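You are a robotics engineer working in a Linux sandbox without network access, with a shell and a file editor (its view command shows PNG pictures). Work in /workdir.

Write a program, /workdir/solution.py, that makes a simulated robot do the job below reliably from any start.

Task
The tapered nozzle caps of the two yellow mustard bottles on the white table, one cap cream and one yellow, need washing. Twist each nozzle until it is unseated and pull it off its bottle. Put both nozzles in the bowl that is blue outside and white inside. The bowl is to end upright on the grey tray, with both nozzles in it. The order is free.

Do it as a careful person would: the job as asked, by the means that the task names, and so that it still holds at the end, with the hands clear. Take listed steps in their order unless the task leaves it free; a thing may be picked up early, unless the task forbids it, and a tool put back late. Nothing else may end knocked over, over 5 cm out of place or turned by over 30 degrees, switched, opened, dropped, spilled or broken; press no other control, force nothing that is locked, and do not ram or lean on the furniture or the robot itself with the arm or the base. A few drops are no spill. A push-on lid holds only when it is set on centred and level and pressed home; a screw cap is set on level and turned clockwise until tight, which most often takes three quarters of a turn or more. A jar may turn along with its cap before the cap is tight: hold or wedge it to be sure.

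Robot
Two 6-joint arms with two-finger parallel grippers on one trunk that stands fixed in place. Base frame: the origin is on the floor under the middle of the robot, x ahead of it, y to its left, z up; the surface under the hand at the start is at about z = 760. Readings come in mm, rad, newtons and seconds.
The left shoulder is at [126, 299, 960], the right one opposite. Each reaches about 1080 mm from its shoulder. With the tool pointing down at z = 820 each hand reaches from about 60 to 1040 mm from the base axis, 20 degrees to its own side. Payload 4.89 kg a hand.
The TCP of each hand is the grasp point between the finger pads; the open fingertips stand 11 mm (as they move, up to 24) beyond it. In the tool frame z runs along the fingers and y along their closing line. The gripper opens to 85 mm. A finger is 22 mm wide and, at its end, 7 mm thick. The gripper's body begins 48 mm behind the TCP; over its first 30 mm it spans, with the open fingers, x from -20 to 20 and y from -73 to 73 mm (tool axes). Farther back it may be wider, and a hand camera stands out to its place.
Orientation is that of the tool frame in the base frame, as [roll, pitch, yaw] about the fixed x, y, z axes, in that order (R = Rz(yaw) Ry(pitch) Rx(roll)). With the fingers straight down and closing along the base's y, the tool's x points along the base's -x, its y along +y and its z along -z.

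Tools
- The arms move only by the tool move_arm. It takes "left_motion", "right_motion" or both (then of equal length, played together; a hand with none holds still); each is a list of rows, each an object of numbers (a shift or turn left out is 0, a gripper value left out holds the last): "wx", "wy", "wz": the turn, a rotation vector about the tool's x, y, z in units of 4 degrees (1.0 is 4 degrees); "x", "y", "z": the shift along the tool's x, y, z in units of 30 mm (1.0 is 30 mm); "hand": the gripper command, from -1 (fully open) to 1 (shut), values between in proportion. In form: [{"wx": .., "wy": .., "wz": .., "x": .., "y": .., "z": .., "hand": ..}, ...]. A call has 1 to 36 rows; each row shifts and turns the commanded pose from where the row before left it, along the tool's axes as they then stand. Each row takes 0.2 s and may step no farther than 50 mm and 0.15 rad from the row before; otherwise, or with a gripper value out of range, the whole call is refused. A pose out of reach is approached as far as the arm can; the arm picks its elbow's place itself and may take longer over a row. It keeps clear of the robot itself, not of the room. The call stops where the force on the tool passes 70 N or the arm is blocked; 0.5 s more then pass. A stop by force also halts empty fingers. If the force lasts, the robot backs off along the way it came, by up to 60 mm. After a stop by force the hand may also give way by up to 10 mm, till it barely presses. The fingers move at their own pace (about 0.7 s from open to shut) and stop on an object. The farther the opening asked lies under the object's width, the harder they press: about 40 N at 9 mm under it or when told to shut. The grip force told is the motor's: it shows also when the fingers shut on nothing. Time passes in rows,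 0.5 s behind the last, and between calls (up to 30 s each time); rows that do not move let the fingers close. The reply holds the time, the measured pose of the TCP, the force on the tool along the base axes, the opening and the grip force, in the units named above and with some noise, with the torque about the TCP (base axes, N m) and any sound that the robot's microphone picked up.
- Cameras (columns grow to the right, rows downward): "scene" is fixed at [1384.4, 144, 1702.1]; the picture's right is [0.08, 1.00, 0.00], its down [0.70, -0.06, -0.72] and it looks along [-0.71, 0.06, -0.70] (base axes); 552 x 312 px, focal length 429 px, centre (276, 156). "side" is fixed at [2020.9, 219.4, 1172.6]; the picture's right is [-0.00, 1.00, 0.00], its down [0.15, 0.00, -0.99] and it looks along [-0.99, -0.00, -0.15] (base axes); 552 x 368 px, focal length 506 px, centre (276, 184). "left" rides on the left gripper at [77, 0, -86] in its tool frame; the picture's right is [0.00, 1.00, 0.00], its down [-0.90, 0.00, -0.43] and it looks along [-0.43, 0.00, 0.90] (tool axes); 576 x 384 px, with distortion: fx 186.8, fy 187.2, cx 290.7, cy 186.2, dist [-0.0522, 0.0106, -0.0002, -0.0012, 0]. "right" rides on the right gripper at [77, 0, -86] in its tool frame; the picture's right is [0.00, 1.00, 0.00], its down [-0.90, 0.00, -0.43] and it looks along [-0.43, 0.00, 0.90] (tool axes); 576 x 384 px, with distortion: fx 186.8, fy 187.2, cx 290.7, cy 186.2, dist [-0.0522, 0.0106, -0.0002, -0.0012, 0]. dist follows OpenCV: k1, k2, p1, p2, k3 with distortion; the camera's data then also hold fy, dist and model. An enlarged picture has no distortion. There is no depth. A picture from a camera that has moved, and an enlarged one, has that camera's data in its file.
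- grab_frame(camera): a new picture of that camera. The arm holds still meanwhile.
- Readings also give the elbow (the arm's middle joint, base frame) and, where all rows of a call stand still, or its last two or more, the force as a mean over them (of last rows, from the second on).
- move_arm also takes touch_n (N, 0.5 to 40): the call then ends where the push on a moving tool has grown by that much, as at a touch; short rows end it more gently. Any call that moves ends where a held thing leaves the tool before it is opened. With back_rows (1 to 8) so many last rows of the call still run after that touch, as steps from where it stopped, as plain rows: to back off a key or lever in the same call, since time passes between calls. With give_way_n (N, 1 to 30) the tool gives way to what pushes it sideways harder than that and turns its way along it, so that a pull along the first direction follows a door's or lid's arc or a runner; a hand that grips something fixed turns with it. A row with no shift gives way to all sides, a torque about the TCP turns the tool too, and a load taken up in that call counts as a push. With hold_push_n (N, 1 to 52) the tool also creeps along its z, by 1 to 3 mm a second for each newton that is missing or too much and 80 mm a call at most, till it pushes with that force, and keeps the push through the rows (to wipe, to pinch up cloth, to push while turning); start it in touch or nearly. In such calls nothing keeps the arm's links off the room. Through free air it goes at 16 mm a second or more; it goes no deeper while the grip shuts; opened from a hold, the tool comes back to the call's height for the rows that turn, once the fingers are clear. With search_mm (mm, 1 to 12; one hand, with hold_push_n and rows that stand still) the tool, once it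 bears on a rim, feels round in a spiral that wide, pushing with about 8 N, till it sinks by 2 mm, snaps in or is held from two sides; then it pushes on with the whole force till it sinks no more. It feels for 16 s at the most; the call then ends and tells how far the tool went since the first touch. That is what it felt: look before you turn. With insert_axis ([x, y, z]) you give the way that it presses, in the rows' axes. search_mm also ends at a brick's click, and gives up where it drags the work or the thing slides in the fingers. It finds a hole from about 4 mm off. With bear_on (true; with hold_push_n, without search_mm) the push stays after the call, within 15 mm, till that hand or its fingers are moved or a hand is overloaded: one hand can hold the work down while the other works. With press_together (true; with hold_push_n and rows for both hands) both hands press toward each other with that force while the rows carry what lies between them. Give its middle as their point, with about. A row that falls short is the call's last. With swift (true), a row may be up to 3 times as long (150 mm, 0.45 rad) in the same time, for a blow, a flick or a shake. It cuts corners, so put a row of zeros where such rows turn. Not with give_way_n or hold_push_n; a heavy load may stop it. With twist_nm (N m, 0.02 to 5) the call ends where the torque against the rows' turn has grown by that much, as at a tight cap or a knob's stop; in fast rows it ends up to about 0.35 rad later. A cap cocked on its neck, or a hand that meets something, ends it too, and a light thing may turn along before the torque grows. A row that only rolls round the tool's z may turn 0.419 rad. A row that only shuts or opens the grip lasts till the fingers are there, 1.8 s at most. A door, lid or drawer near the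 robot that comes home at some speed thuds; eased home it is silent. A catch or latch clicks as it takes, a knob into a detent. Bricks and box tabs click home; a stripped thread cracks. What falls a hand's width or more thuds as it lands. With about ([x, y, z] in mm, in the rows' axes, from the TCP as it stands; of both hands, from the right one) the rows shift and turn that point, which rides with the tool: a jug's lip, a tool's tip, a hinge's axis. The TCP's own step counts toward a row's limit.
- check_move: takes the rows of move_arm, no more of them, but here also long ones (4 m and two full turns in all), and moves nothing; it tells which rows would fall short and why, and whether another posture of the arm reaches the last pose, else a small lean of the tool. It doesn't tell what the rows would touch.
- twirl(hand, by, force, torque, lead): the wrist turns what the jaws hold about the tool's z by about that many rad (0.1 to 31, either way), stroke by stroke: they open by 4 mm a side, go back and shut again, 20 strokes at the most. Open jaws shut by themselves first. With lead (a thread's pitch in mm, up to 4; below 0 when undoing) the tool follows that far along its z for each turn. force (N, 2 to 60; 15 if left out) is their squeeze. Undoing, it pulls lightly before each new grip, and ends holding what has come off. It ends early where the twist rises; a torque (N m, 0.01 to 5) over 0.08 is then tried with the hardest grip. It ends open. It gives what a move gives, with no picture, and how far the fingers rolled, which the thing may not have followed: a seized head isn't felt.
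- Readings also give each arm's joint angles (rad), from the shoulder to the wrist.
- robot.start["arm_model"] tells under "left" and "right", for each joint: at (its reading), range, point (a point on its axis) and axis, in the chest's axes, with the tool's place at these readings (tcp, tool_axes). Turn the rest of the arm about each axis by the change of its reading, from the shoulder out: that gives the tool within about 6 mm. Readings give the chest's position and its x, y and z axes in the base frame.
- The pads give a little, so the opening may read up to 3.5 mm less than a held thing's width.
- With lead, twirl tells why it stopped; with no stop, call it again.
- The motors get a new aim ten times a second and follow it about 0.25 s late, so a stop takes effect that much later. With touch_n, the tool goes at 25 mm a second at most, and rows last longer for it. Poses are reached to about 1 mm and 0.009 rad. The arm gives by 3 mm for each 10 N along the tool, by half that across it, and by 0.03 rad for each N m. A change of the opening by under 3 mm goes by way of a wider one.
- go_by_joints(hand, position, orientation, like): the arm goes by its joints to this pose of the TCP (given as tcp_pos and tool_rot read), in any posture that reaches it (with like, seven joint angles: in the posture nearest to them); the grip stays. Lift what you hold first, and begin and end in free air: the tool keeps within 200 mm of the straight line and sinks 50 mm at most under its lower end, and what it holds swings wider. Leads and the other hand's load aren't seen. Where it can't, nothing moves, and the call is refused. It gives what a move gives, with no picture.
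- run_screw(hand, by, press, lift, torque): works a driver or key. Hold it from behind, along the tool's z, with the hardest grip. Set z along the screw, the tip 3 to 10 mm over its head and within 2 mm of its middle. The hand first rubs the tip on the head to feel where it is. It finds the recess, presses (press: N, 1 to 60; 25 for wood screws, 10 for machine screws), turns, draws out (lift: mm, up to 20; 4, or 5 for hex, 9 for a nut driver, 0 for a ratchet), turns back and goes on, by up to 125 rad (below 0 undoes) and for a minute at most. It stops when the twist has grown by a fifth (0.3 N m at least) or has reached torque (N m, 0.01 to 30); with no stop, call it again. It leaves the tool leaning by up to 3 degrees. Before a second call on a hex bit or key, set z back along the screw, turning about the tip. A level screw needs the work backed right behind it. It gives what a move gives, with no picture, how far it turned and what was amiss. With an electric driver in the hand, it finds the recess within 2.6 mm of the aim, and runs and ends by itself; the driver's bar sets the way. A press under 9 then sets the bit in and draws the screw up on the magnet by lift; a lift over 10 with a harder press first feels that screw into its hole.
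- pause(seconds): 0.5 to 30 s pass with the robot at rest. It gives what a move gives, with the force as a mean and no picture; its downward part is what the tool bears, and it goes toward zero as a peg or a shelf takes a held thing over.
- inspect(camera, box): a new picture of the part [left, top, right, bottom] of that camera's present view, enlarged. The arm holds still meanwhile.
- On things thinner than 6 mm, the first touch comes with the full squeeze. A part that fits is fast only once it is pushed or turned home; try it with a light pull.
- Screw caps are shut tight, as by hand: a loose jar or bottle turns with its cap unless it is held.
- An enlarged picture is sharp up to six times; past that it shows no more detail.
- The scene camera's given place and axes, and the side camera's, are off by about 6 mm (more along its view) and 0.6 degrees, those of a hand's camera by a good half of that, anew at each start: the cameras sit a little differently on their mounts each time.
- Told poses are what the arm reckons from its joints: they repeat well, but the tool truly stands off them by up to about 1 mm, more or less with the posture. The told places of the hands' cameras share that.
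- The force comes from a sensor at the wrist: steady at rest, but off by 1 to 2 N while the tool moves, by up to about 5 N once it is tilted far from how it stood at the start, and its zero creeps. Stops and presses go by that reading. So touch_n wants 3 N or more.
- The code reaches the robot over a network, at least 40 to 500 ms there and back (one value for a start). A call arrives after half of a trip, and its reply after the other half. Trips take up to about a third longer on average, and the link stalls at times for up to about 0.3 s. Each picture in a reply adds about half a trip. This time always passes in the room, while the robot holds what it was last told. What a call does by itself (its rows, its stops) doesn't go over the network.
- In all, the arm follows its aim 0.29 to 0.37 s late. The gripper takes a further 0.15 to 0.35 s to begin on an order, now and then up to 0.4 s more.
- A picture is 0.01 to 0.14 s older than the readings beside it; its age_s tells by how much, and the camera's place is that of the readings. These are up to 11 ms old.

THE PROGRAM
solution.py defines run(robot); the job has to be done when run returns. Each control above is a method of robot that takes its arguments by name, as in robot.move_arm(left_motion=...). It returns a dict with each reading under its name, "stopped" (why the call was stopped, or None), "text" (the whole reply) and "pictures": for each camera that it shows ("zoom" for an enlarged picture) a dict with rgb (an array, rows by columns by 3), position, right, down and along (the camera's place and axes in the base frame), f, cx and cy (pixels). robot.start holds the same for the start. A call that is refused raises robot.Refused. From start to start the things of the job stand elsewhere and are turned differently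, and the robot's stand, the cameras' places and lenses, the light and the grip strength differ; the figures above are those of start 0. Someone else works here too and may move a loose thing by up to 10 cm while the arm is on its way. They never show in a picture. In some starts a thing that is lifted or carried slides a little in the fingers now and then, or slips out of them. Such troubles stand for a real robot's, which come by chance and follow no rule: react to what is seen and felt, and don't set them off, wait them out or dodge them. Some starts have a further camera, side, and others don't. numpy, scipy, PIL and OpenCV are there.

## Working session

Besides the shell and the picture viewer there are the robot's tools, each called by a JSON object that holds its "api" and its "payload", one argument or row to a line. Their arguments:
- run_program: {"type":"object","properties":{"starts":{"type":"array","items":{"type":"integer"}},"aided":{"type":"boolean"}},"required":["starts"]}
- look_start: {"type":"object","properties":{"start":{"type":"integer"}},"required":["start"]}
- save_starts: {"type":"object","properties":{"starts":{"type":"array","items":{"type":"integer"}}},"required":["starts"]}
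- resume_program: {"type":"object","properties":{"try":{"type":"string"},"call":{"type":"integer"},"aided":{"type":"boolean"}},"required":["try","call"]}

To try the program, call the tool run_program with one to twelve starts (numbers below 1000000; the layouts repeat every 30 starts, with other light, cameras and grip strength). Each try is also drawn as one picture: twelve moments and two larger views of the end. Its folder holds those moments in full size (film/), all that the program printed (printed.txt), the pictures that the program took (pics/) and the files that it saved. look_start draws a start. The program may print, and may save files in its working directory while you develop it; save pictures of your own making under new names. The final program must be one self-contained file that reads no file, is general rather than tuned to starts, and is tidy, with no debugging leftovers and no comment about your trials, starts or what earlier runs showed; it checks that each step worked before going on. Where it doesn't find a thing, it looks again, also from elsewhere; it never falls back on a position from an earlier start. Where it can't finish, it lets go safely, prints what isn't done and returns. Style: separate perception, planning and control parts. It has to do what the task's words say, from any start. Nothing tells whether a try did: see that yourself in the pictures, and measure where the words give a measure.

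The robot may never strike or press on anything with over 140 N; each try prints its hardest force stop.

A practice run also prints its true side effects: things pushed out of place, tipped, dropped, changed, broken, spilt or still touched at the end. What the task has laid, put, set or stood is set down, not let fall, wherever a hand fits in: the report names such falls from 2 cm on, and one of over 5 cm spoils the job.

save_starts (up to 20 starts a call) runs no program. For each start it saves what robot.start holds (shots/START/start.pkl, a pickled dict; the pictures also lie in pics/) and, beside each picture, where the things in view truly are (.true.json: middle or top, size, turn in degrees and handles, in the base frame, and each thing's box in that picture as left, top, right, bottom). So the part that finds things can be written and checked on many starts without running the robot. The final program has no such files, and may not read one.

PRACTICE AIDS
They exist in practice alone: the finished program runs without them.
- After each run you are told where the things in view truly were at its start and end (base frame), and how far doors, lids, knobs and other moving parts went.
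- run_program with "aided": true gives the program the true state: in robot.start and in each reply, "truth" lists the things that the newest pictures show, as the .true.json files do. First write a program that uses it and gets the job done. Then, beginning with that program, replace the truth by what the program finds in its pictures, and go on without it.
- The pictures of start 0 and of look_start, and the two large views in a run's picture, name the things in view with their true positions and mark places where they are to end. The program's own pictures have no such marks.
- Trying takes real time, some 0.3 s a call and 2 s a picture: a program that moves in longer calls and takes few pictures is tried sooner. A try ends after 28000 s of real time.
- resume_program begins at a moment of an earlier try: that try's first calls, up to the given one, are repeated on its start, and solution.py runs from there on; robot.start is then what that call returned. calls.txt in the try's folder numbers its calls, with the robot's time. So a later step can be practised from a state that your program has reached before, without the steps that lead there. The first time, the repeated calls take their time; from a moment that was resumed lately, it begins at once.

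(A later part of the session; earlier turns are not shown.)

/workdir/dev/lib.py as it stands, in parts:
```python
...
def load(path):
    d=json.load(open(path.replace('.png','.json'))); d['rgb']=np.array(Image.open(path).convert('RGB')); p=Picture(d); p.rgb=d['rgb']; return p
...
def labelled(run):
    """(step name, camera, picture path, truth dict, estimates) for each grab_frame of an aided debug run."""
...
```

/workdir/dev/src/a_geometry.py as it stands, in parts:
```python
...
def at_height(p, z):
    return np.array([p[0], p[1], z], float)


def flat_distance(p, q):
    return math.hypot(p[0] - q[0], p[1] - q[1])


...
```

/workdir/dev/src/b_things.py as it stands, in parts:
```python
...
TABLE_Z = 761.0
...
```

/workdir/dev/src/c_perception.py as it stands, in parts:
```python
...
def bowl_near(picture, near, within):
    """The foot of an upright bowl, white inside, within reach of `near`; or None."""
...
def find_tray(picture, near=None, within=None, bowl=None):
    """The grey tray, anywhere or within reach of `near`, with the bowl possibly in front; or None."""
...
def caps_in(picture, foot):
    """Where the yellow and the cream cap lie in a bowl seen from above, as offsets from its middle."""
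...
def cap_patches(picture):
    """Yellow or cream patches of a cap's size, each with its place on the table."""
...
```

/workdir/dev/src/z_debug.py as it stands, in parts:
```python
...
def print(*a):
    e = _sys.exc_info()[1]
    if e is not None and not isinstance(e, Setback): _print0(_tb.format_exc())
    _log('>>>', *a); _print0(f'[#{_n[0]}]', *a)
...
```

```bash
        for azimuth in (facing + math.pi / 2, facing - math.pi / 2):
            for picture in self.views(side, spot, azimuth, rad(74), 300.0, count=2):
                near = [entry for entry in cap_patches(picture) if flat_distance(entry[1], spot) < (25 if outlines else 70)]
                if near:
                    patch, spot = min(near, key=lambda entry: flat_distance(entry[1], spot))
                    outlines.append(patch.outline)
                    break
        if not outlines or flat_distance(spot, self.layout.bowl) < 45:
            return None
        return fit_cap(outlines, spot, self.layout.floor(spot))

    def find_stray_cap(self):
        """Search the table for a cap that was lost; returns the hand that is to take it, and the cap."""
        def around(place):
            for turn in (0, 2, -2):
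                azimuth = self.planner.arms[TWISTER].facing(place) + turn
                yield from self.views(TWISTER, at_height(place, TABLE_Z), azimuth, rad(65), 420.0, count=1)

        checked = []
        last_held = self.layout.bowl if self.cap_last_held is None else self.cap_last_held
        for picture in chain(around(last_held), self.overviews(), around(self.layout.bowl)):
            for _, spot in sorted(cap_patches(picture), key=lambda entry: flat_distance(entry[1], last_held)):
                in_bowl = flat_distance(picture.on_level(picture.project(spot)[0], self.layout.bowl[2] + BOWL_HEIGHT)[0], self.layout.bowl)
                if in_bowl > BOWL_RADIUS - 5 and all(flat_distance(spot, other) > 40 for other in checked):
                    checked.append(spot)
                    side = TWISTER if flat_distance(spot, self.planner.arms[TWISTER].base) < 880 else HOLDER
                    self.park(OTHER[side])
                    cap = self.measure_cap(side, spot)
                    if cap:
                        return side, cap
        raise Setback("a dropped cap was not found")

    def fetch_cap(self):
        """Pick up a cap that was lost, and put it in the bowl."""
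        hands, planner = self.hands, self.planner
        self.park(HOLDER)
        side, cap = self.find_stray_cap()
        self.cap_last_held = cap.base
        hands.set_opening(side, LOOSE_CAP_OPENING)
        grips = planner.cap_grips(side, cap, self.layout)
        for grip in (grips[self.repeats % 3:] or grips)[:5]:
            if self.travel(side, grip.backed(CAP_HOVER + 10)):
                break
        else:
            raise Setback("a dropped cap cannot be reached")
        hands.follow(side, hands.line(side, grip, 4), touch_n=4)
        if hands.aim[side].gap(grip)[0] > 8:
            raise Setback("something is in the way of a dropped cap")
        hands.set_opening(side, 0)
        if not hands.grips(side, 15.0, 45.0):
            raise Setback("the fingers missed a dropped cap")
        hands.go(side, hands.line(side, grip.backed(CAP_HOVER + 10), 12))
        if planner.arms[side].joints(planner.over_bowl(side, self.layout.bowl)) is None:
            self.travel(side, planner.over_bowl(side, planner.handover_place(self.layout)))
            raise Setback("the cap is left for the other hand")
        self.put_cap_in_bowl(side)
        if side == HOLDER:
            self.park(HOLDER)

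    # ---- the whole

    def review_bottle(self, index):
        """See whether a bottle is open and stands where it stood."""
        self.look_at_bottle(index, bearing(self.hands.aim[HOLDER].axes[:, 2]))
        bottle, home = self.layout.bottles[index], self.homes[index]
        if not bottle.capped and flat_distance(bottle.foot, home.foot) < 38 and abs(wrap(self.net_turns[index])) < rad(25):
            self.bottles_done.add(index)

    def review_bowl(self):
        """See whether the bowl stands on the tray, and which caps lie in it."""
        self.bowl_on_tray = False
        if self.hands.aim[HOLDER].p[1] < self.layout.tray.middle[1] + 500:
            self.park(HOLDER)
        picture, foot = self.look_at_tray()
        if foot is not None and self.layout.tray.inset(foot) > 0:
            self.layout = replace(self.layout, bowl=foot)
            self.bowl_on_tray = self.layout.tray.inset(foot) > BOWL_RADIUS - 5
            self.caps_in_bowl = caps_in(picture, foot)
            if len(self.caps_in_bowl) < self.open_bottles():
                picture = self.look_at_bowl(TWISTER)
                self.caps_in_bowl = caps_in(picture, self.layout.bowl)

    def open_bottles(self):
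        return sum(not bottle.capped for bottle in self.layout.bottles)

    def open_steps(self):
        """What is left to do, the most pressing first: {step with its arguments: what is amiss}."""
        steps = {}
        if not self.bowl_on_tray:
            steps[self.move_bowl,] = "the bowl is not on the tray"
        if len(self.caps_in_bowl) < self.open_bottles():
            steps[self.fetch_cap,] = "a cap that was taken off is not in the bowl"
        for index in sorted({0, 1} - self.bottles_done,
                            key=lambda i: (i not in self.homes, flat_distance(self.layout.bottles[i].foot, self.layout.bowl))):
            steps[self.uncap, index] = "a bottle " + ("still has its cap" if self.layout.bottles[index].capped else "is not back in place")
        return steps

    def let_go(self):
        """Stand down what the hands hold, open them and lift them clear."""
        hands = self.hands
        for side in (TWISTER, HOLDER):
            sideways = hands.aim[side].axes[2, 2] > -0.6
            if hands.grips(side):
                hands.set_down(side, hands.aim[side].p[2] - TABLE_Z - CAP_GRIP, gently=100.0)
                hands.set_opening(side, FULL_OPENING if sideways else min(FULL_OPENING, hands.opening(side) + 22))
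            tool = hands.aim[side]
            if tool.p[2] < CLEAR_HEIGHT and sideways:
                far = tuple(bottle if flat_distance(bottle.foot, tool.p) > 100 else None for bottle in self.layout.bottles)
                self.release_bottle(replace(self.layout, bottles=far))
            elif tool.p[2] < CLEAR_HEIGHT:
                hands.follow(side, hands.line(side, tool.backed(min(RIM_APPROACH, CLEAR_HEIGHT + 10 - tool.p[2])), 15))

    def attempt(self, step, *arguments):
        """Do a step; if anything goes wrong, say so, let go and get clear. Returns whether it went through."""
        try:
            step(*arguments)
            return True
        except Exception as trouble:
            print(f"Setback in {step.__name__}: {trouble}")
        if step == self.uncap:
            self.cap_last_held = self.hands.aim[TWISTER].p
        if step != self.let_go:
            self.attempt(self.let_go)
        return False

    def run(self):
        """Returns what is not done."""
        if not (self.attempt(self.survey) or self.attempt(self.survey)):
            return ["the things of the job were not all found"]
        while True:
            self.attempt(self.review_bowl)
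            steps = [step for step in self.open_steps() if self.tries[step] < TRIES]
            if not steps:
                break
            step = min(steps, key=lambda step: self.tries[step] // 3)
            self.repeats = self.tries[step]
            self.tries[step] += 1
            self.attempt(*step)
            if step[0] == self.uncap and step[1] in self.homes:
                self.attempt(self.review_bottle, step[1])
        for side in OTHER:
            self.attempt(self.park, side)
        return list(self.open_steps().values())


def run(robot):
    left_over = Job(robot).run()
    print("Not done: " + "; ".join(left_over) if left_over else "Done: both caps lie in the bowl, and the bowl stands on the tray.")
E
python3 - <<'E'
p='/workdir/dev/src/a_geometry.py'; s=open(p).read()
s=s.replace("import functools\n","import collections\nimport functools\n").replace("from dataclasses import dataclass, replace\n","from dataclasses import dataclass, replace\nfrom itertools import chain, islice\n"); open(p,'w').write(s)
p='/workdir/dev/src/d_planning.py'; s=open(p).read()
s+='''
    @staticmethod
    def handover_place(layout):
        """The freest of some places on the table that both hands reach."""
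        places = [np.array([x, y, TABLE_Z]) for x in (520, 600, 680) for y in (60, 130, 200)]
        return max(places, key=lambda place: layout.clearance(np.array([[*place, 0.0]]), False) * (layout.tray.inset(place) < 0))
'''
open(p,'w').write(s)
p='/workdir/dev/fake.py'; s=open(p).read()
s=s.replace("ready,grip=sty.poses(b); w=","grip=sty.grip(b); ready,poised=P.approach(grip,O); w=").replace("sty.azimuth","sty.end").replace("g.backed(75)","g.backed(85)")
s=s.replace("sk{math.degrees(sty.skew):.0f} ","sk{math.degrees(sty.skew):.0f} {\"\" if poised.p[2]<900 else \"SLANT \"}")
open(p,'w').write(s)
p='/workdir/dev/src/z_debug.py'; s=open(p).read()
s+='''_review = Job.review_bowl
def review_bowl(self):
    _review(self); _log('      caps', self.caps_in_bowl, self.bowl_on_tray)
Job.review_bowl = review_bowl
_let_go = Job.let_go
def let_go(self):
    import traceback
    tb = traceback.format_exc()
    _let_go(self)
Job.let_go = let_go
_fit_cap = fit_cap
def fit_cap(*a):
    c = _fit_cap(*a); _log('      est cap', c and (c.base + 17 * c.axis, c.axis * 10)); return c
'''
s=s.replace("def print(*a): _log('>>>', *a);","import traceback as _tb\ndef print(*a):\n    e = _sys.exc_info()[1]\n    if e is not None and not isinstance(e, Setback): _print0(_tb.format_exc())\n    _log('>>>', *a);")
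s=s[:s.index("_let_go = ")]+s[s.index("_fit_cap = "):]
open(p,'w').write(s)
E
cd dev; ./build.sh dbg; (python3 fake2.py 0 75 > /tmp/f1.txt 2>&1 & python3 fake2.py 75 150 > /tmp/f2.txt 2>&1; wait); cat /tmp/f1.txt /tmp/f2.txt | grep -E "NO|RELAY|Error|[0-9][0-9]\.[0-9]s"; head -30 /tmp/f1.txt | grep -c SLANT; head -30 /tmp/f1.txt | grep -E "sk-?[1-9]"
```

```text
1769 solution.py
13
3 bowl r 300 1  | [659. 361.] az-103 sk0 ->[590. 240.] t0 back 0 0 | [962. 330.] az-90 sk5 SLANT ->[680.  60.] t0 back 0 4 0.3s
6 bowl r 300 1  | [912. 241.] az-90 sk0 ->[740.  60.] t0 back 0 0 | [525. 444.] az172 sk-5 ->[590. 240.] t-167 back 0 -0 1.5s
7 bowl r 140 -1  | [843. 196.] az-90 sk0 ->[710. 120.] t0 back 0 0 | [471. 363.] az23 sk5 ->[560. 240.] t0 back 0 4 0.3s
11 bowl l 260 1  | [912. 358.] az-90 sk0 SLANT ->[680. 150.] t0 back 0 0 | [487. 559.] az-161 sk-15 ->[590. 240.] t-184 back 0 -8 2.1s
12 bowl l 260 1  | [962. 406.] az90 sk-5 SLANT ->[680. 150.] t-85 back 0 -4 | [520. 671.] az-100 sk0 ->[590. 240.] t0 back 0 0 0.3s
13 bowl r 300 1  | [912. 336.] az-90 sk0 ->[710. 120.] t0 back 0 0 | [472. 463.] az36 sk5 SLANT ->[590. 240.] t0 back 0 4 0.2s
14 bowl l 260 1  | [962. 395.] az-90 sk5 SLANT ->[650. 180.] t0 back 0 8 | [580. 541.] az-51 sk0 ->[590. 240.] t0 back 0 0 0.3s
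29 bowl l 260 1  | [962. 393.] az-90 sk5 SLANT ->[710. 120.] t0 back 0 8 | [542. 574.] az32 sk0 SLANT ->[590. 240.] t0 back 0 0 0.3s
```

```bash
cd /workdir; export OMP_NUM_THREADS=1 OPENBLAS_NUM_THREADS=1
cat > /tmp/a.py <<'E'
__import__('sys').path.insert(0,'/workdir/dev')
from lib import *
for run in sorted(glob.glob('runs/00[89]_*')+glob.glob('runs/010_*')):
    L=labelled(run); line=run[5:]; 
    for k,(name,cam,f,tr,est) in enumerate(L):
        p=load(f)
        if name.startswith('move_bowl'):
            T=tr['object']; b=at_height(tr['cereal'][0],tr['cereal'][0][2]-34)
            t=find_tray(p,at_height(T[0],TABLE_Z)+[30,-20,0],130,b); line+=' held-tray '+(f"{flat_distance(t.middle,T[0]):.0f}" if t else 'none')
        if 'look_at_tray' in name or ('look_at_bowl' in name and k>5):
            b=bowl_near(p,at_height(tr['cereal'][0],768),30)
            if b is not None and k: line+=f" caps{len(caps_in(p,b))}"
    fp=[]
    for f in glob.glob(run+'/pics/*.png'):
        p=load(f)
        for _,spot in cap_patches(p):
            if all(flat_distance(spot,x[3]['cereal'][0])>70 for x in L[-1:]): fp.append((os.path.basename(f)[:5],spot[:2].round()))
    print(line,'FP',*[f'{a}{b}' for a,b in fp][:6],len(fp),flush=True)
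E
python3 /tmp/a.py 2>&1 | cut -c1-260
```

```text
008_start0 held-tray none caps0 caps2 caps2 FP 143_r[596. 204.] 098_l[ 366. -514.] 037_l[ 369. -508.] 041_l[ 343. -693.] 057_r[607. 623.] 5
008_start22 held-tray none caps0 caps2 caps2 FP 136_r[768.  -7.] 077_r[953.  84.] 014_r[956.  93.] 154_l[ 425. -636.] 4
009_start11 held-tray none caps0 caps2 caps2 FP 129_r[911. 324.] 102_l[ 368. -440.] 041_l[ 375. -425.] 009_l[1241. -552.] 4
009_start12 held-tray none caps0 caps2 caps2 FP 014_l[501. 643.] 063_r[522. 618.] 000_r[1225.  568.] 000_r[519. 640.] 009_l[1140.  922.] 5
009_start26 held-tray none caps0 caps2 caps2 FP 032_r[1241. -502.] 102_l[ 377. -424.] 003_r[1245. -495.] 000_l[551. 894.] 039_l[ 387. -428.] 000_r[1189.  543.] 6
009_start3 held-tray none caps0 caps2 caps2 FP 022_r[428.  35.] 106_l[ 428. -497.] 2
009_start4 held-tray none caps0 caps2 caps2 FP 000_l[1227. -499.] 149_r[1178. -424.] 086_r[1178. -425.] 000_s[1085. -548.] 4
009_start6 held-tray none caps0 caps2 caps2 FP 058_r[408. 404.] 000_l[754. 883.] 000_l[621. 880.] 060_r[517. 413.] 038_l[ 373. -556.] 5
009_start7 held-tray none caps0 caps2 caps2 FP 000_l[832. 857.] 038_l[381.  -9.] 126_r[385. 505.] 3
009_start9 held-tray none caps0 FP 104_l[ 372. -387.] 000_r[896. 465.] 042_l[ 383. -390.] 3
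010_start1 caps0 held-tray none caps0 caps1 caps1 FP 167_r[1184. -642.] 1
010_start10 held-tray none caps0 caps2 caps2 FP 009_r[519. 597.] 037_l[ 373. -412.] 2
010_start2 held-tray none caps0 held-tray 7 caps0 caps2 caps2 FP 149_r[382. 473.] 1
010_start43 held-tray none caps0 caps2 caps2 FP 039_l[ 388. -429.] 1
010_start44 held-tray none caps0 caps2 caps2 FP 014_l[938. 362.] 131_r[959. 363.] 2
010_start45 held-tray none caps0 caps2 caps2 FP 014_r[467. 325.] 111_l[320.  35.] 2
010_start46 held-tray none caps0 caps2 caps2 FP 000_r[849. 341.] 081_r[563. 211.] 169_r[1212. -623.] 3
010_start47 held-tray none caps0 caps1 caps1 FP 140_l[ 347. -486.] 155_l[ 348. -486.] 155_l[708. 918.] 148_l[ 351. -494.] 116_l[ 343. -486.] 106_l[ 381. -482.] 12
010_start48 held-tray none caps0 caps2 caps2 FP 062_r[497. 484.] 148_r[598. 196.] 000_r[487. 493.] 009_r[483. 742.] 171_r[1227. -640.] 5
010_start5 held-tray none caps0 caps1 caps1 FP 152_l[917. 835.] 144_l[911. 838.] 000_l[917. 188.] 103_l[ 388. -536.] 116_l[969. 849.] 129_l[901. 827.] 8
010_start8 held-tray none caps0 caps2 caps2 FP 058_r[500. 505.] 098_l[ 399. -567.] 038_l[ 404. -576.] 3
010_start9 held-tray none caps0 caps2 caps2 FP 104_l[ 374. -387.] 128_r[898. 462.] 000_r[896. 465.] 042_l[ 385. -390.] 4
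```

```bash
cd /workdir; ls; ls dev dev/src; wc -l dev/src/*; cat dev/build.sh
```

```text
__pycache__
dev
pics
runs
shots
solution.py
start0
dev:
build.sh
dbg11.py
e1.py
e2.py
e3.py
e4.py
ev.py
ev1.txt
ev2.txt
fake.py
fake2.py
k0.py
k1.py
kin0.py
lib.py
lib0.py
m1.png
m2.png
m3.png
mont.py
shape.py
src
summ.py
t.png
tile.py
v1.py

dev/src:
a_geometry.py
b_things.py
c_perception.py
d_planning.py
e_control.py
f_job.py
z_debug.py
   95 dev/src/a_geometry.py
   83 dev/src/b_things.py
  369 dev/src/c_perception.py
  475 dev/src/d_planning.py
  136 dev/src/e_control.py
  558 dev/src/f_job.py
   53 dev/src/z_debug.py
 1769 total
#!/bin/bash
cd /workdir; cat dev/src/[a-f]_*.py > solution.py
[ "$1" = dbg ] && cat dev/src/z_debug.py >> solution.py
python3 -m py_compile solution.py && wc -l solution.py
```

```bash
cd /workdir; cat dev/src/f_job.py
```

```text
# ======================================================================================
# The job
# ======================================================================================

BOTTLE_GRIP_WIDTHS = (46.0, 72.0)
CAP_GRIP_WIDTHS = (32.0, 42.0)
RIM_GRIP_WIDTHS = (2.0, 20.0)
WOUND_UP = 2.85                 # the twisting wrist's angle at the start of a stroke
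CLEAR_HEIGHT = 985.0            # of the TCP, above everything on the table
TRIES = 9                       # for each step


def batches(items, size):
    return [items[first:first + size] for first in range(0, len(items), size)]


class Job:
    """Looks at how things stand, does the next open step, and looks again."""

    def __init__(self, robot):
        self.robot = robot
        self.hands = Hands(robot)
        self.planner = Planner(robot.start, self.hands.joints, self.hands.opening)
        self.layout = Layout()
        self.homes = {}             # where each bottle stood when it was first taken
        self.net_turns = {}         # and how far it has been turned since
        self.bottles_done = set()   # seen open and back in place
        self.bowl_on_tray = False
        self.caps_in_bowl = []      # as last seen, from the bowl's middle
        self.cap_last_held = None
        self.unladen = 0.0          # the holding hand's upward force reading without a bottle
        self.tries = collections.Counter()
        self.repeats = 0            # how often the present step has been tried before

    # ---- moving and looking

    def travel(self, side, goal, step=38.0):
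        """Go through free air to a pose; False if there is no clear way."""
        distance, angle = self.hands.aim[side].gap(goal)
        if distance < 0.5 and angle < 0.005:
            return True
        for route in islice(self.planner.routes(side, goal, self.layout, step), 4):
            if self.hands.reaches(side, route):
                self.hands.go(side, route)
                self.hands.correct(side)
                return True
        return False

    def park(self, *sides):
        for side in sides:
            if not self.travel(side, self.planner.rest(side)):
                raise Setback(f"the {side} arm has no clear way back")

    def views(self, side, target, azimuth=None, elevation=rad(65), distance=300.0, count=3):
        """Pictures of a place by a hand's camera, each from another side."""
        azimuth = self.planner.arms[side].facing(target) if azimuth is None else azimuth
        poses = self.planner.viewpoints(side, target, azimuth, elevation, distance)
        return islice((self.hands.picture(side) for pose in poses if self.travel(side, pose)), count)

    def overviews(self):
        """Pictures of the whole table: by the fixed cameras, then by the free hands from several places."""
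        free = [side for side in OTHER if not self.hands.grips(side, *BOTTLE_GRIP_WIDTHS)]
        for side in free:
            self.travel(side, self.planner.rest(side))
        yield from (self.hands.picture(camera) for camera in ("scene", "side") if camera in self.robot.start["pictures"])
        for side, x, y in ((TWISTER, 600, -250), (TWISTER, 750, 50), (HOLDER, 600, 550), (HOLDER, 850, 300), (TWISTER, 900, -300)):
            if side in free:
                yield from self.views(side, np.array([x, y, TABLE_Z]), elevation=rad(55), distance=520.0, count=1)
                self.travel(side, self.planner.rest(side))

    def survey(self):
        """Find both bottles, the bowl and the tray."""
        at_start = (Picture(self.robot.start["pictures"][camera]) for camera in ("scene", *OTHER))
        for picture in chain(at_start, self.overviews()):
            bottles, bowl, tray = self.layout.bottles, self.layout.bowl, self.layout.tray
            for bottle in find_bottles(picture):
                if len(bottles) < 2 and all(flat_distance(bottle.foot, known.foot) > 90 for known in bottles):
                    bottles += (bottle,)
            self.layout = Layout(bottles, find_bowl(picture) if bowl is None else bowl, tray or find_tray(picture))
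            if len(bottles) == 2 and self.layout.bowl is not None and self.layout.tray:
                return
        raise Setback("the two bottles, the bowl and the tray were not all found")

    def pick_out(self, picture, index, within):
        """One particular bottle in a picture, or None."""
        known, other = self.layout.bottles[index], self.layout.bottles[1 - index]
        found = [bottle for bottle in find_bottles(picture, known.capped) if flat_distance(bottle.foot, known.foot) < within
                 and flat_distance(bottle.foot, other.foot) > min(110, flat_distance(bottle.foot, known.foot))]
        return min(found, key=lambda bottle: flat_distance(bottle.foot, known.foot), default=None)

    def note_bottle(self, index, bottle):
        if index in self.net_turns:
            self.net_turns[index] += wrap(bottle.yaw - self.layout.bottles[index].yaw, math.pi)
        self.layout = self.layout.with_bottle(index, bottle)

    def glance_at_bottles(self, *indices):
        """Note, by the scene camera, if these bottles have been moved."""
        picture = self.hands.picture("scene")
        for index in indices:
            known, seen = self.layout.bottles[index], self.pick_out(picture, index, 150)
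            if seen and flat_distance(seen.foot, known.foot) > 38:
                self.note_bottle(index, replace(known, foot=seen.foot))

    def look_at_bottle(self, index, azimuth=None):
        """Measure a bottle from above with the holding hand's camera, and see whether it is open."""
        for _ in range(2):
            for picture in self.views(HOLDER, self.layout.bottles[index].foot + 90 * UP, azimuth, rad(62)):
                seen = self.pick_out(picture, index, 170)
                if seen:
                    self.note_bottle(index, replace(seen, capped=neck_darkness(picture, seen) < (0.14 if seen.capped else 0.06)))
                    return picture
            seen = next(filter(None, (self.pick_out(picture, index, 600) for picture in self.overviews())), None)
            if not seen:
                break
            self.note_bottle(index, seen)
        raise Setback("a bottle was not found standing")

    def look_at_bowl(self, side, azimuth=None):
        """Measure the bowl from above with a hand's camera."""
        for _ in range(2):
            for picture in self.views(side, self.layout.bowl + 50 * UP, azimuth, rad(68), 330.0):
                foot = bowl_near(picture, self.layout.bowl, 150)
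                if foot is not None:
                    self.layout = replace(self.layout, bowl=at_height(foot, self.layout.floor(foot)))
                    return picture
            foot = next((foot for foot in map(find_bowl, self.overviews()) if foot is not None), None)
            if foot is None:
                break
            self.layout = replace(self.layout, bowl=foot)
        raise Setback("the bowl was not found upright")

    def look_at_tray(self):
        """Measure the tray from above; returns the picture, and the bowl's foot if it shows there."""
        for _ in range(4):
            middle, tray = self.layout.tray.middle, None
            for picture in self.views(TWISTER, middle, 0.0, rad(78), 440.0):
                bowl = bowl_near(picture, middle + TRAY_FLOOR * UP, 230)
                tray = find_tray(picture, middle, 150, bowl)
                if tray and flat_distance(tray.middle, middle) < 70:
                    self.layout = replace(self.layout, tray=tray)
                    return picture, bowl
                if tray:
                    break
            tray = tray or next(filter(None, (find_tray(p, bowl=self.layout.bowl) for p in self.overviews())), None)
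            if not tray:
                break
            self.layout = replace(self.layout, tray=tray)
        raise Setback("the tray was not found")

    def leeway(self, distance):
        """How far apart two measurements of a resting thing may lie; more if the step keeps failing."""
        return distance * (1 + self.repeats / 3)

    # ---- the bowl

    def confirm_bowl(self, side, tolerance):
        """Check from near by that the bowl is still where it was seen."""
        foot = bowl_near(self.hands.picture(side), self.layout.bowl, 120)
        if foot is None:
            raise Setback("the bowl is not seen from near by")
        shift = flat_distance(foot, self.layout.bowl)
        self.layout = replace(self.layout, bowl=foot)
        if shift > self.leeway(tolerance):
            raise Setback("the bowl is no longer where it was seen")

    def take_bowl(self):
        """Grip the bowl's rim; returns the hand, and whether it can only bring the bowl part of the way."""
        hands, planner = self.hands, self.planner
        plan = next(planner.bowl_grips(self.layout), None)
        side = plan[0] if plan else min(OTHER, key=lambda s: flat_distance(planner.arms[s].base, self.layout.bowl))
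        self.park(OTHER[side])
        self.look_at_bowl(side, plan and plan[1] + plan[2] * math.pi / 2)
        for side, angle, flip, relay in islice(planner.bowl_grips(self.layout), 5):
            self.park(OTHER[side])
            hands.set_opening(side, 55)
            if self.travel(side, planner.rim_grip(self.layout.bowl, angle, flip).backed(RIM_APPROACH)):
                break
        else:
            raise Setback("the bowl cannot be reached")
        self.confirm_bowl(side, 14)
        hands.go(side, hands.line(side, planner.rim_grip(self.layout.bowl, angle, flip).backed(45), 14))
        self.confirm_bowl(side, 7)
        hands.go(side, hands.line(side, planner.rim_grip(self.layout.bowl, angle, flip), 5), touch_n=6)
        hands.set_opening(side, 0)
        if not hands.grips(side, *RIM_GRIP_WIDTHS):
            raise Setback("the fingers missed the bowl's rim")
        return side, relay

    def carry_bowl(self, side, grip, foot, places):
        """Lift the bowl, held by `grip` where it stands at `foot`, and carry it to over one of the places."""
        hands = self.hands
        for _, _, poses in islice(self.planner.bowl_carries(side, grip, foot, places, self.layout), 5):
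            if hands.reaches(side, poses):
                break
        else:
            raise Setback("there is no clear way for the bowl")
        width, raised = hands.opening(side), 0.0
        for stage in batches(hands.line(side, poses[0], 8), 3) + batches(poses[1:], 2):
            stop = hands.follow(side, [pose.shifted(raised * UP) for pose in stage])
            self.layout = replace(self.layout, bowl=at_height(riding(foot, grip, hands.aim[side]), foot[2]))
            if stop or not hands.grips(side):
                raise Setback(f"the bowl was not carried on: {stop or 'it left the fingers'}")
            if abs(hands.opening(side) - width) > 1.5 and not raised:
                if abs(self.layout.tray.inset(self.layout.bowl)) > BOWL_RADIUS and self.repeats < 4:
                    raise Setback("the bowl slid in the fingers")
                raised = 25.0       # not to be set down here: keep it clear of the tray's rim
                hands.go(side, hands.shift(side, raised * UP, 10))

    def move_bowl(self):
        """Take the bowl and set it down on the tray, or on the way there."""
        hands, planner = self.hands, self.planner
        self.glance_at_bottles(0, 1)
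        side, relay = self.take_bowl()
        grip, foot = hands.aim[side], self.layout.bowl
        self.carry_bowl(side, grip, foot, planner.relay_places(self.layout) if relay else planner.tray_places(side, self.layout.tray))
        if not relay:
            tray = find_tray(hands.picture(side), self.layout.tray.middle, 130, self.layout.bowl + BOWL_LIFT * UP)
            if tray and tray.inset(self.layout.bowl) < BOWL_RADIUS + 5:
                self.layout = replace(self.layout, tray=tray)
                here = Pose(at_height(hands.aim[side].p, grip.p[2]), hands.aim[side].axes)
                self.carry_bowl(side, here, self.layout.bowl, planner.tray_places(side, tray))
        floor = self.layout.floor(self.layout.bowl)
        hands.set_down(side, hands.aim[side].p[2] - grip.p[2] + foot[2] - floor, gently=30.0)
        self.layout = replace(self.layout, bowl=at_height(self.layout.bowl, floor))
        hands.set_opening(side, 40)
        hands.go(side, hands.line(side, hands.aim[side].backed(RIM_APPROACH), 15))
        if side == HOLDER:
            self.park(HOLDER)

    # ---- the bottles

    def onward(self, index, grip):
        """Ways to carry a bottle on from a grip: to where both hands reach it while it has its cap, else home."""
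        bottle, others = self.layout.bottles[index], self.layout.with_bottle(index, None)
        if bottle.capped:
            return self.planner.to_bench(grip, bottle, others)
        return self.planner.to_home(grip, bottle, self.homes.get(index, bottle), self.net_turns.get(index, 0.0), others)

    def holds(self, index):
        for style in self.planner.holds(self.layout, index):
            if next(self.onward(index, style.grip(self.layout.bottles[index])), None):
                yield style

    def confirm_bottle(self, bottle, tolerance):
        """Check from near by that a bottle is still where it was seen; returns the picture, and the bottle in it."""
        picture = self.hands.picture(HOLDER)
        seen = trace_bottle([picture], bottle)
        if flat_distance(seen.foot, bottle.foot) > self.leeway(tolerance) if seen else bottle_coverage(picture, bottle) < 0.8:
            raise Setback("the bottle is no longer where it was seen")
        return picture, seen or bottle

    def take_bottle(self, index):
        """Grip a bottle's body with the holding hand."""
        hands = self.hands
        self.park(TWISTER)
        hands.set_opening(HOLDER, FULL_OPENING)
        self.glance_at_bottles(0, 1)
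        style = next(self.holds(index), None)
        from_above = self.look_at_bottle(index, style and style.end + style.skew)
        bottle = self.layout.bottles[index]
        for style in islice(self.holds(index), 5):
            ready, poised = self.planner.approach(style.grip(bottle), self.layout.with_bottle(index, None))
            if self.travel(HOLDER, ready) and hands.reaches(HOLDER, [poised, style.grip(bottle)]):
                break
        else:
            raise Setback("a bottle cannot be reached")
        _, seen = self.confirm_bottle(bottle, 15)
        hands.go(HOLDER, hands.line(HOLDER, poised, 17))
        from_behind, seen = self.confirm_bottle(seen, 9)
        bottle = trace_bottle([from_above, from_behind], bottle) or bottle
        self.note_bottle(index, bottle)
        hands.go(HOLDER, hands.line(HOLDER, style.grip(bottle), 5), touch_n=6)
        self.confirm_bottle(bottle, 18)
        self.unladen = hands.load(HOLDER)[2]
        hands.set_opening(HOLDER, 0)
        if not hands.grips(HOLDER, *BOTTLE_GRIP_WIDTHS):
            raise Setback("the fingers missed the bottle")
        if index not in self.homes:
            self.homes[index], self.net_turns[index] = bottle, 0.0

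    def carry_bottle(self, index):
        """Carry the held bottle on, low over the table, and stand it down; returns whether it kept its place in the hand."""
        hands, grip = self.hands, self.hands.aim[HOLDER]
        bottle = self.layout.bottles[index]
        for place, turn, poses in islice(self.onward(index, grip), 8):
            if not poses or (flat_distance(place, bottle.foot) < 8 and abs(turn) < 0.1 and not bottle.capped):
                return True
            if hands.reaches(HOLDER, poses):
                break
        else:
            raise Setback("there is no clear way for the bottle")
        for stage in [grip.line_to(poses[0], 4, 0.1)] + batches(poses[1:], 6):
            before, bottle = hands.aim[HOLDER], self.layout.bottles[index]
            stop = hands.follow(HOLDER, stage)
            after = hands.aim[HOLDER]
            turned = wrap(bearing(after.axes[:, 2]) - bearing(before.axes[:, 2]))
            self.note_bottle(index, replace(bottle, foot=at_height(riding(bottle.foot, before, after), TABLE_Z), yaw=bottle.yaw + turned))
            if stop or not hands.grips(HOLDER, *BOTTLE_GRIP_WIDTHS):
                raise Setback(f"the bottle was not carried on: {stop or 'it left the fingers'}")
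            if self.repeats < 4 and hands.force(HOLDER)[2] > self.unladen - 2 and hands.load(HOLDER)[2] > self.unladen - 2:
                raise Setback("the bottle slid in the fingers")
        return hands.set_down(HOLDER, BOTTLE_LIFT) > BOTTLE_LIFT - 7

    def release_bottle(self, others):
        """Open the holding hand and take it away, clear of the other things."""
        hands = self.hands
        hands.set_opening(HOLDER, FULL_OPENING)
        grip = hands.aim[HOLDER]
        way = self.planner.approach(grip, others, margin=6)
        if way:
            hands.go(HOLDER, grip.line_to(way[1], 14, 0.1) + way[1].line_to(way[0], 25, 0.1))
        else:
            hands.go(HOLDER, hands.shift(HOLDER, (CLEAR_HEIGHT + 10 - grip.p[2]) * UP, 15))

    def take_cap(self, index):
        """Centre the twisting hand on the cap, by two looks from opposite sides, and grip its collar."""
        hands, planner = self.hands, self.planner
        held = self.layout.bottles[index]
        hands.set_opening(TWISTER, 62)
        if not self.travel(TWISTER, planner.twist_pose(held.foot, WOUND_UP - math.pi, CAP_HOVER)):
            raise Setback("the cap cannot be reached")
        first = hands.picture(TWISTER)
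        hands.roll(TWISTER, math.pi)
        second = hands.picture(TWISTER)
        bottle = trace_bottle([first, second], held) or trace_bottle([first], held) or trace_bottle([second], held)
        if not bottle:
            raise Setback("the twisting hand does not see the bottle")
        self.note_bottle(index, bottle)
        hands.go(TWISTER, [planner.twist_pose(bottle.foot, WOUND_UP, CAP_HOVER - 20)])
        hands.go(TWISTER, hands.shift(TWISTER, (20 - CAP_HOVER) * UP, 5), touch_n=6)
        hands.set_opening(TWISTER, 0)
        if not hands.grips(TWISTER, *CAP_GRIP_WIDTHS):
            raise Setback("the fingers missed the cap")

    def cap_comes_off(self):
        """Pull lightly on the cap; if it is still on its thread, ease back."""
        hands = self.hands
        seated, before = hands.aim[TWISTER], hands.load(TWISTER)
        stop = hands.follow(TWISTER, hands.shift(TWISTER, 10 * UP, 1.5), touch_n=7)
        if not stop and hands.load(TWISTER)[2] > before[2] - 3:
            stop = hands.follow(TWISTER, hands.shift(TWISTER, 20 * UP, 4), touch_n=5)
            if not stop:
                return True
        if not hands.grips(TWISTER, *CAP_GRIP_WIDTHS):
            raise Setback("the cap left the fingers")
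        hands.go(TWISTER, hands.line(TWISTER, seated, 3))
        return False

    def unscrew(self, index):
        """Turn the cap anticlockwise, stroke by stroke, until it lifts off."""
        hands = self.hands
        for stroke, angle in enumerate([5.3] + [3.4] * 6):
            start = hands.aim[TWISTER]
            turns = np.linspace(0, angle, math.ceil(angle / ROW_TURN) + 1)[1:]
            rise = THREAD_PITCH / (2 * math.pi) * (1.0 if stroke < 2 else 0.3)
            hands.go(TWISTER, [Pose(start.p + turn * rise * UP, rot_z(turn) @ start.axes) for turn in turns])
            if not hands.grips(TWISTER, *CAP_GRIP_WIDTHS) or not hands.grips(HOLDER, *BOTTLE_GRIP_WIDTHS):
                raise Setback("a hand lost its grip while twisting")
            if stroke > 0 and self.cap_comes_off():
                self.note_bottle(index, replace(self.layout.bottles[index], capped=False))
                return
            hands.set_opening(TWISTER, 50)
            hands.roll(TWISTER, angle)
            hands.set_opening(TWISTER, 0)
        raise Setback("the cap does not come off")

    def uncap(self, index):
        """Hold a bottle where both hands reach it, take its cap to the bowl, and stand the bottle back."""
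        self.take_bottle(index)
        if self.layout.bottles[index].capped:
            if not self.carry_bottle(index):
                raise Setback("the bottle slid in the fingers")
            self.take_cap(index)
            self.unscrew(index)
            self.put_cap_in_bowl(TWISTER)
            self.park(TWISTER)
            self.glance_at_bottles(1 - index)
        self.carry_bottle(index)
        self.release_bottle(self.layout.with_bottle(index, None))

    # ---- loose caps

    def put_cap_in_bowl(self, side):
        """Bring the held cap over the bowl and set it down inside, beside any cap that lies there."""
        hands, planner = self.hands, self.planner
        for _ in range(6):
            believed = self.layout.bowl
            if not self.travel(side, planner.over_bowl(side, believed), step=28.0):
                raise Setback("there is no clear way to the bowl")
            if not hands.grips(side):
                raise Setback("the cap left the fingers")
            foot = bowl_near(hands.picture(side), believed, 130)
            if foot is None:
                self.look_at_bowl(side)
                continue
            self.layout = replace(self.layout, bowl=foot)
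            if flat_distance(foot, believed) < 10:
                break
        else:
            raise Setback("the bowl is not seen under the hand")
        hands.go(side, hands.line(side, planner.cap_berth(side, foot, self.caps_in_bowl), 20))
        hands.set_down(side, BOWL_HEIGHT + CAP_OVER_RIM - BOWL_FLOOR, gently=26.0, spare=6.0)
        hands.set_opening(side, hands.opening(side) + 10)
        hands.go(side, hands.shift(side, 110 * UP, 15))

    def measure_cap(self, side, spot):
        """Look at a spot from two sides; returns the cap that lies there, or None."""
        outlines, facing = [], self.planner.arms[side].facing(spot)
        for azimuth in (facing + math.pi / 2, facing - math.pi / 2):
            for picture in self.views(side, spot, azimuth, rad(74), 300.0, count=2):
                near = [entry for entry in cap_patches(picture) if flat_distance(entry[1], spot) < (25 if outlines else 70)]
                if near:
                    patch, spot = min(near, key=lambda entry: flat_distance(entry[1], spot))
                    outlines.append(patch.outline)
                    break
        if not outlines or flat_distance(spot, self.layout.bowl) < 45:
            return None
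        return fit_cap(outlines, spot, self.layout.floor(spot))

    def find_stray_cap(self):
        """Search the table for a cap that was lost; returns the hand that is to take it, and the cap."""
        def around(place):
            for turn in (0, 2, -2):
                azimuth = self.planner.arms[TWISTER].facing(place) + turn
                yield from self.views(TWISTER, at_height(place, TABLE_Z), azimuth, rad(65), 420.0, count=1)

        checked = []
        last_held = self.layout.bowl if self.cap_last_held is None else self.cap_last_held
        for picture in chain(around(last_held), self.overviews(), around(self.layout.bowl)):
            for _, spot in sorted(cap_patches(picture), key=lambda entry: flat_distance(entry[1], last_held)):
                in_bowl = flat_distance(picture.on_level(picture.project(spot)[0], self.layout.bowl[2] + BOWL_HEIGHT)[0], self.layout.bowl)
                if in_bowl > BOWL_RADIUS - 5 and all(flat_distance(spot, other) > 40 for other in checked):
                    checked.append(spot)
                    side = TWISTER if flat_distance(spot, self.planner.arms[TWISTER].base) < 880 else HOLDER
                    self.park(OTHER[side])
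                    cap = self.measure_cap(side, spot)
                    if cap:
                        return side, cap
        raise Setback("a dropped cap was not found")

    def fetch_cap(self):
        """Pick up a cap that was lost, and put it in the bowl."""
        hands, planner = self.hands, self.planner
        self.park(HOLDER)
        side, cap = self.find_stray_cap()
        self.cap_last_held = cap.base
        hands.set_opening(side, LOOSE_CAP_OPENING)
        grips = planner.cap_grips(side, cap, self.layout)
        for grip in (grips[self.repeats % 3:] or grips)[:5]:
            if self.travel(side, grip.backed(CAP_HOVER + 10)):
                break
        else:
            raise Setback("a dropped cap cannot be reached")
        hands.follow(side, hands.line(side, grip, 4), touch_n=4)
        if hands.aim[side].gap(grip)[0] > 8:
            raise Setback("something is in the way of a dropped cap")
        hands.set_opening(side, 0)
        if not hands.grips(side, 15.0, 45.0):
            raise Setback("the fingers missed a dropped cap")
        hands.go(side, hands.line(side, grip.backed(CAP_HOVER + 10), 12))
        if planner.arms[side].joints(planner.over_bowl(side, self.layout.bowl)) is None:
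            self.travel(side, planner.over_bowl(side, planner.handover_place(self.layout)))
            raise Setback("the cap is left for the other hand")
        self.put_cap_in_bowl(side)
        if side == HOLDER:
            self.park(HOLDER)

    # ---- the whole

    def review_bottle(self, index):
        """See whether a bottle is open and stands where it stood."""
        self.look_at_bottle(index, bearing(self.hands.aim[HOLDER].axes[:, 2]))
        bottle, home = self.layout.bottles[index], self.homes[index]
        if not bottle.capped and flat_distance(bottle.foot, home.foot) < 38 and abs(wrap(self.net_turns[index])) < rad(25):
            self.bottles_done.add(index)

    def review_bowl(self):
        """See whether the bowl stands on the tray, and which caps lie in it."""
        self.bowl_on_tray = False
        if self.hands.aim[HOLDER].p[1] < self.layout.tray.middle[1] + 500:
            self.park(HOLDER)
        picture, foot = self.look_at_tray()
        if foot is not None and self.layout.tray.inset(foot) > 0:
            self.layout = replace(self.layout, bowl=foot)
            self.bowl_on_tray = self.layout.tray.inset(foot) > BOWL_RADIUS - 5
            self.caps_in_bowl = caps_in(picture, foot)
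            if len(self.caps_in_bowl) < self.open_bottles():
                picture = self.look_at_bowl(TWISTER)
                self.caps_in_bowl = caps_in(picture, self.layout.bowl)

    def open_bottles(self):
        return sum(not bottle.capped for bottle in self.layout.bottles)

    def open_steps(self):
        """What is left to do, the most pressing first: {step with its arguments: what is amiss}."""
        steps = {}
        if not self.bowl_on_tray:
            steps[self.move_bowl,] = "the bowl is not on the tray"
        if len(self.caps_in_bowl) < self.open_bottles():
            steps[self.fetch_cap,] = "a cap that was taken off is not in the bowl"
        for index in sorted({0, 1} - self.bottles_done,
                            key=lambda i: (i not in self.homes, flat_distance(self.layout.bottles[i].foot, self.layout.bowl))):
            steps[self.uncap, index] = "a bottle " + ("still has its cap" if self.layout.bottles[index].capped else "is not back in place")
        return steps

    def let_go(self):
        """Stand down what the hands hold, open them and lift them clear."""
        hands = self.hands
        for side in (TWISTER, HOLDER):
            sideways = hands.aim[side].axes[2, 2] > -0.6
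            if hands.grips(side):
                hands.set_down(side, hands.aim[side].p[2] - TABLE_Z - CAP_GRIP, gently=100.0)
                hands.set_opening(side, FULL_OPENING if sideways else min(FULL_OPENING, hands.opening(side) + 22))
            tool = hands.aim[side]
            if tool.p[2] < CLEAR_HEIGHT and sideways:
                far = tuple(bottle if flat_distance(bottle.foot, tool.p) > 100 else None for bottle in self.layout.bottles)
                self.release_bottle(replace(self.layout, bottles=far))
            elif tool.p[2] < CLEAR_HEIGHT:
                hands.follow(side, hands.line(side, tool.backed(min(RIM_APPROACH, CLEAR_HEIGHT + 10 - tool.p[2])), 15))

    def attempt(self, step, *arguments):
        """Do a step; if anything goes wrong, say so, let go and get clear. Returns whether it went through."""
        try:
            step(*arguments)
            return True
        except Exception as trouble:
            print(f"Setback in {step.__name__}: {trouble}")
        if step == self.uncap:
            self.cap_last_held = self.hands.aim[TWISTER].p
        if step != self.let_go:
            self.attempt(self.let_go)
        return False

    def run(self):
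        """Returns what is not done."""
        if not (self.attempt(self.survey) or self.attempt(self.survey)):
            return ["the things of the job were not all found"]
        while True:
            self.attempt(self.review_bowl)
            steps = [step for step in self.open_steps() if self.tries[step] < TRIES]
            if not steps:
                break
            step = min(steps, key=lambda step: self.tries[step] // 3)
            self.repeats = self.tries[step]
            self.tries[step] += 1
            self.attempt(*step)
            if step[0] == self.uncap and step[1] in self.homes:
                self.attempt(self.review_bottle, step[1])
        for side in OTHER:
            self.attempt(self.park, side)
        return list(self.open_steps().values())


def run(robot):
    left_over = Job(robot).run()
    print("Not done: " + "; ".join(left_over) if left_over else "Done: both caps lie in the bowl, and the bowl stands on the tray.")
```

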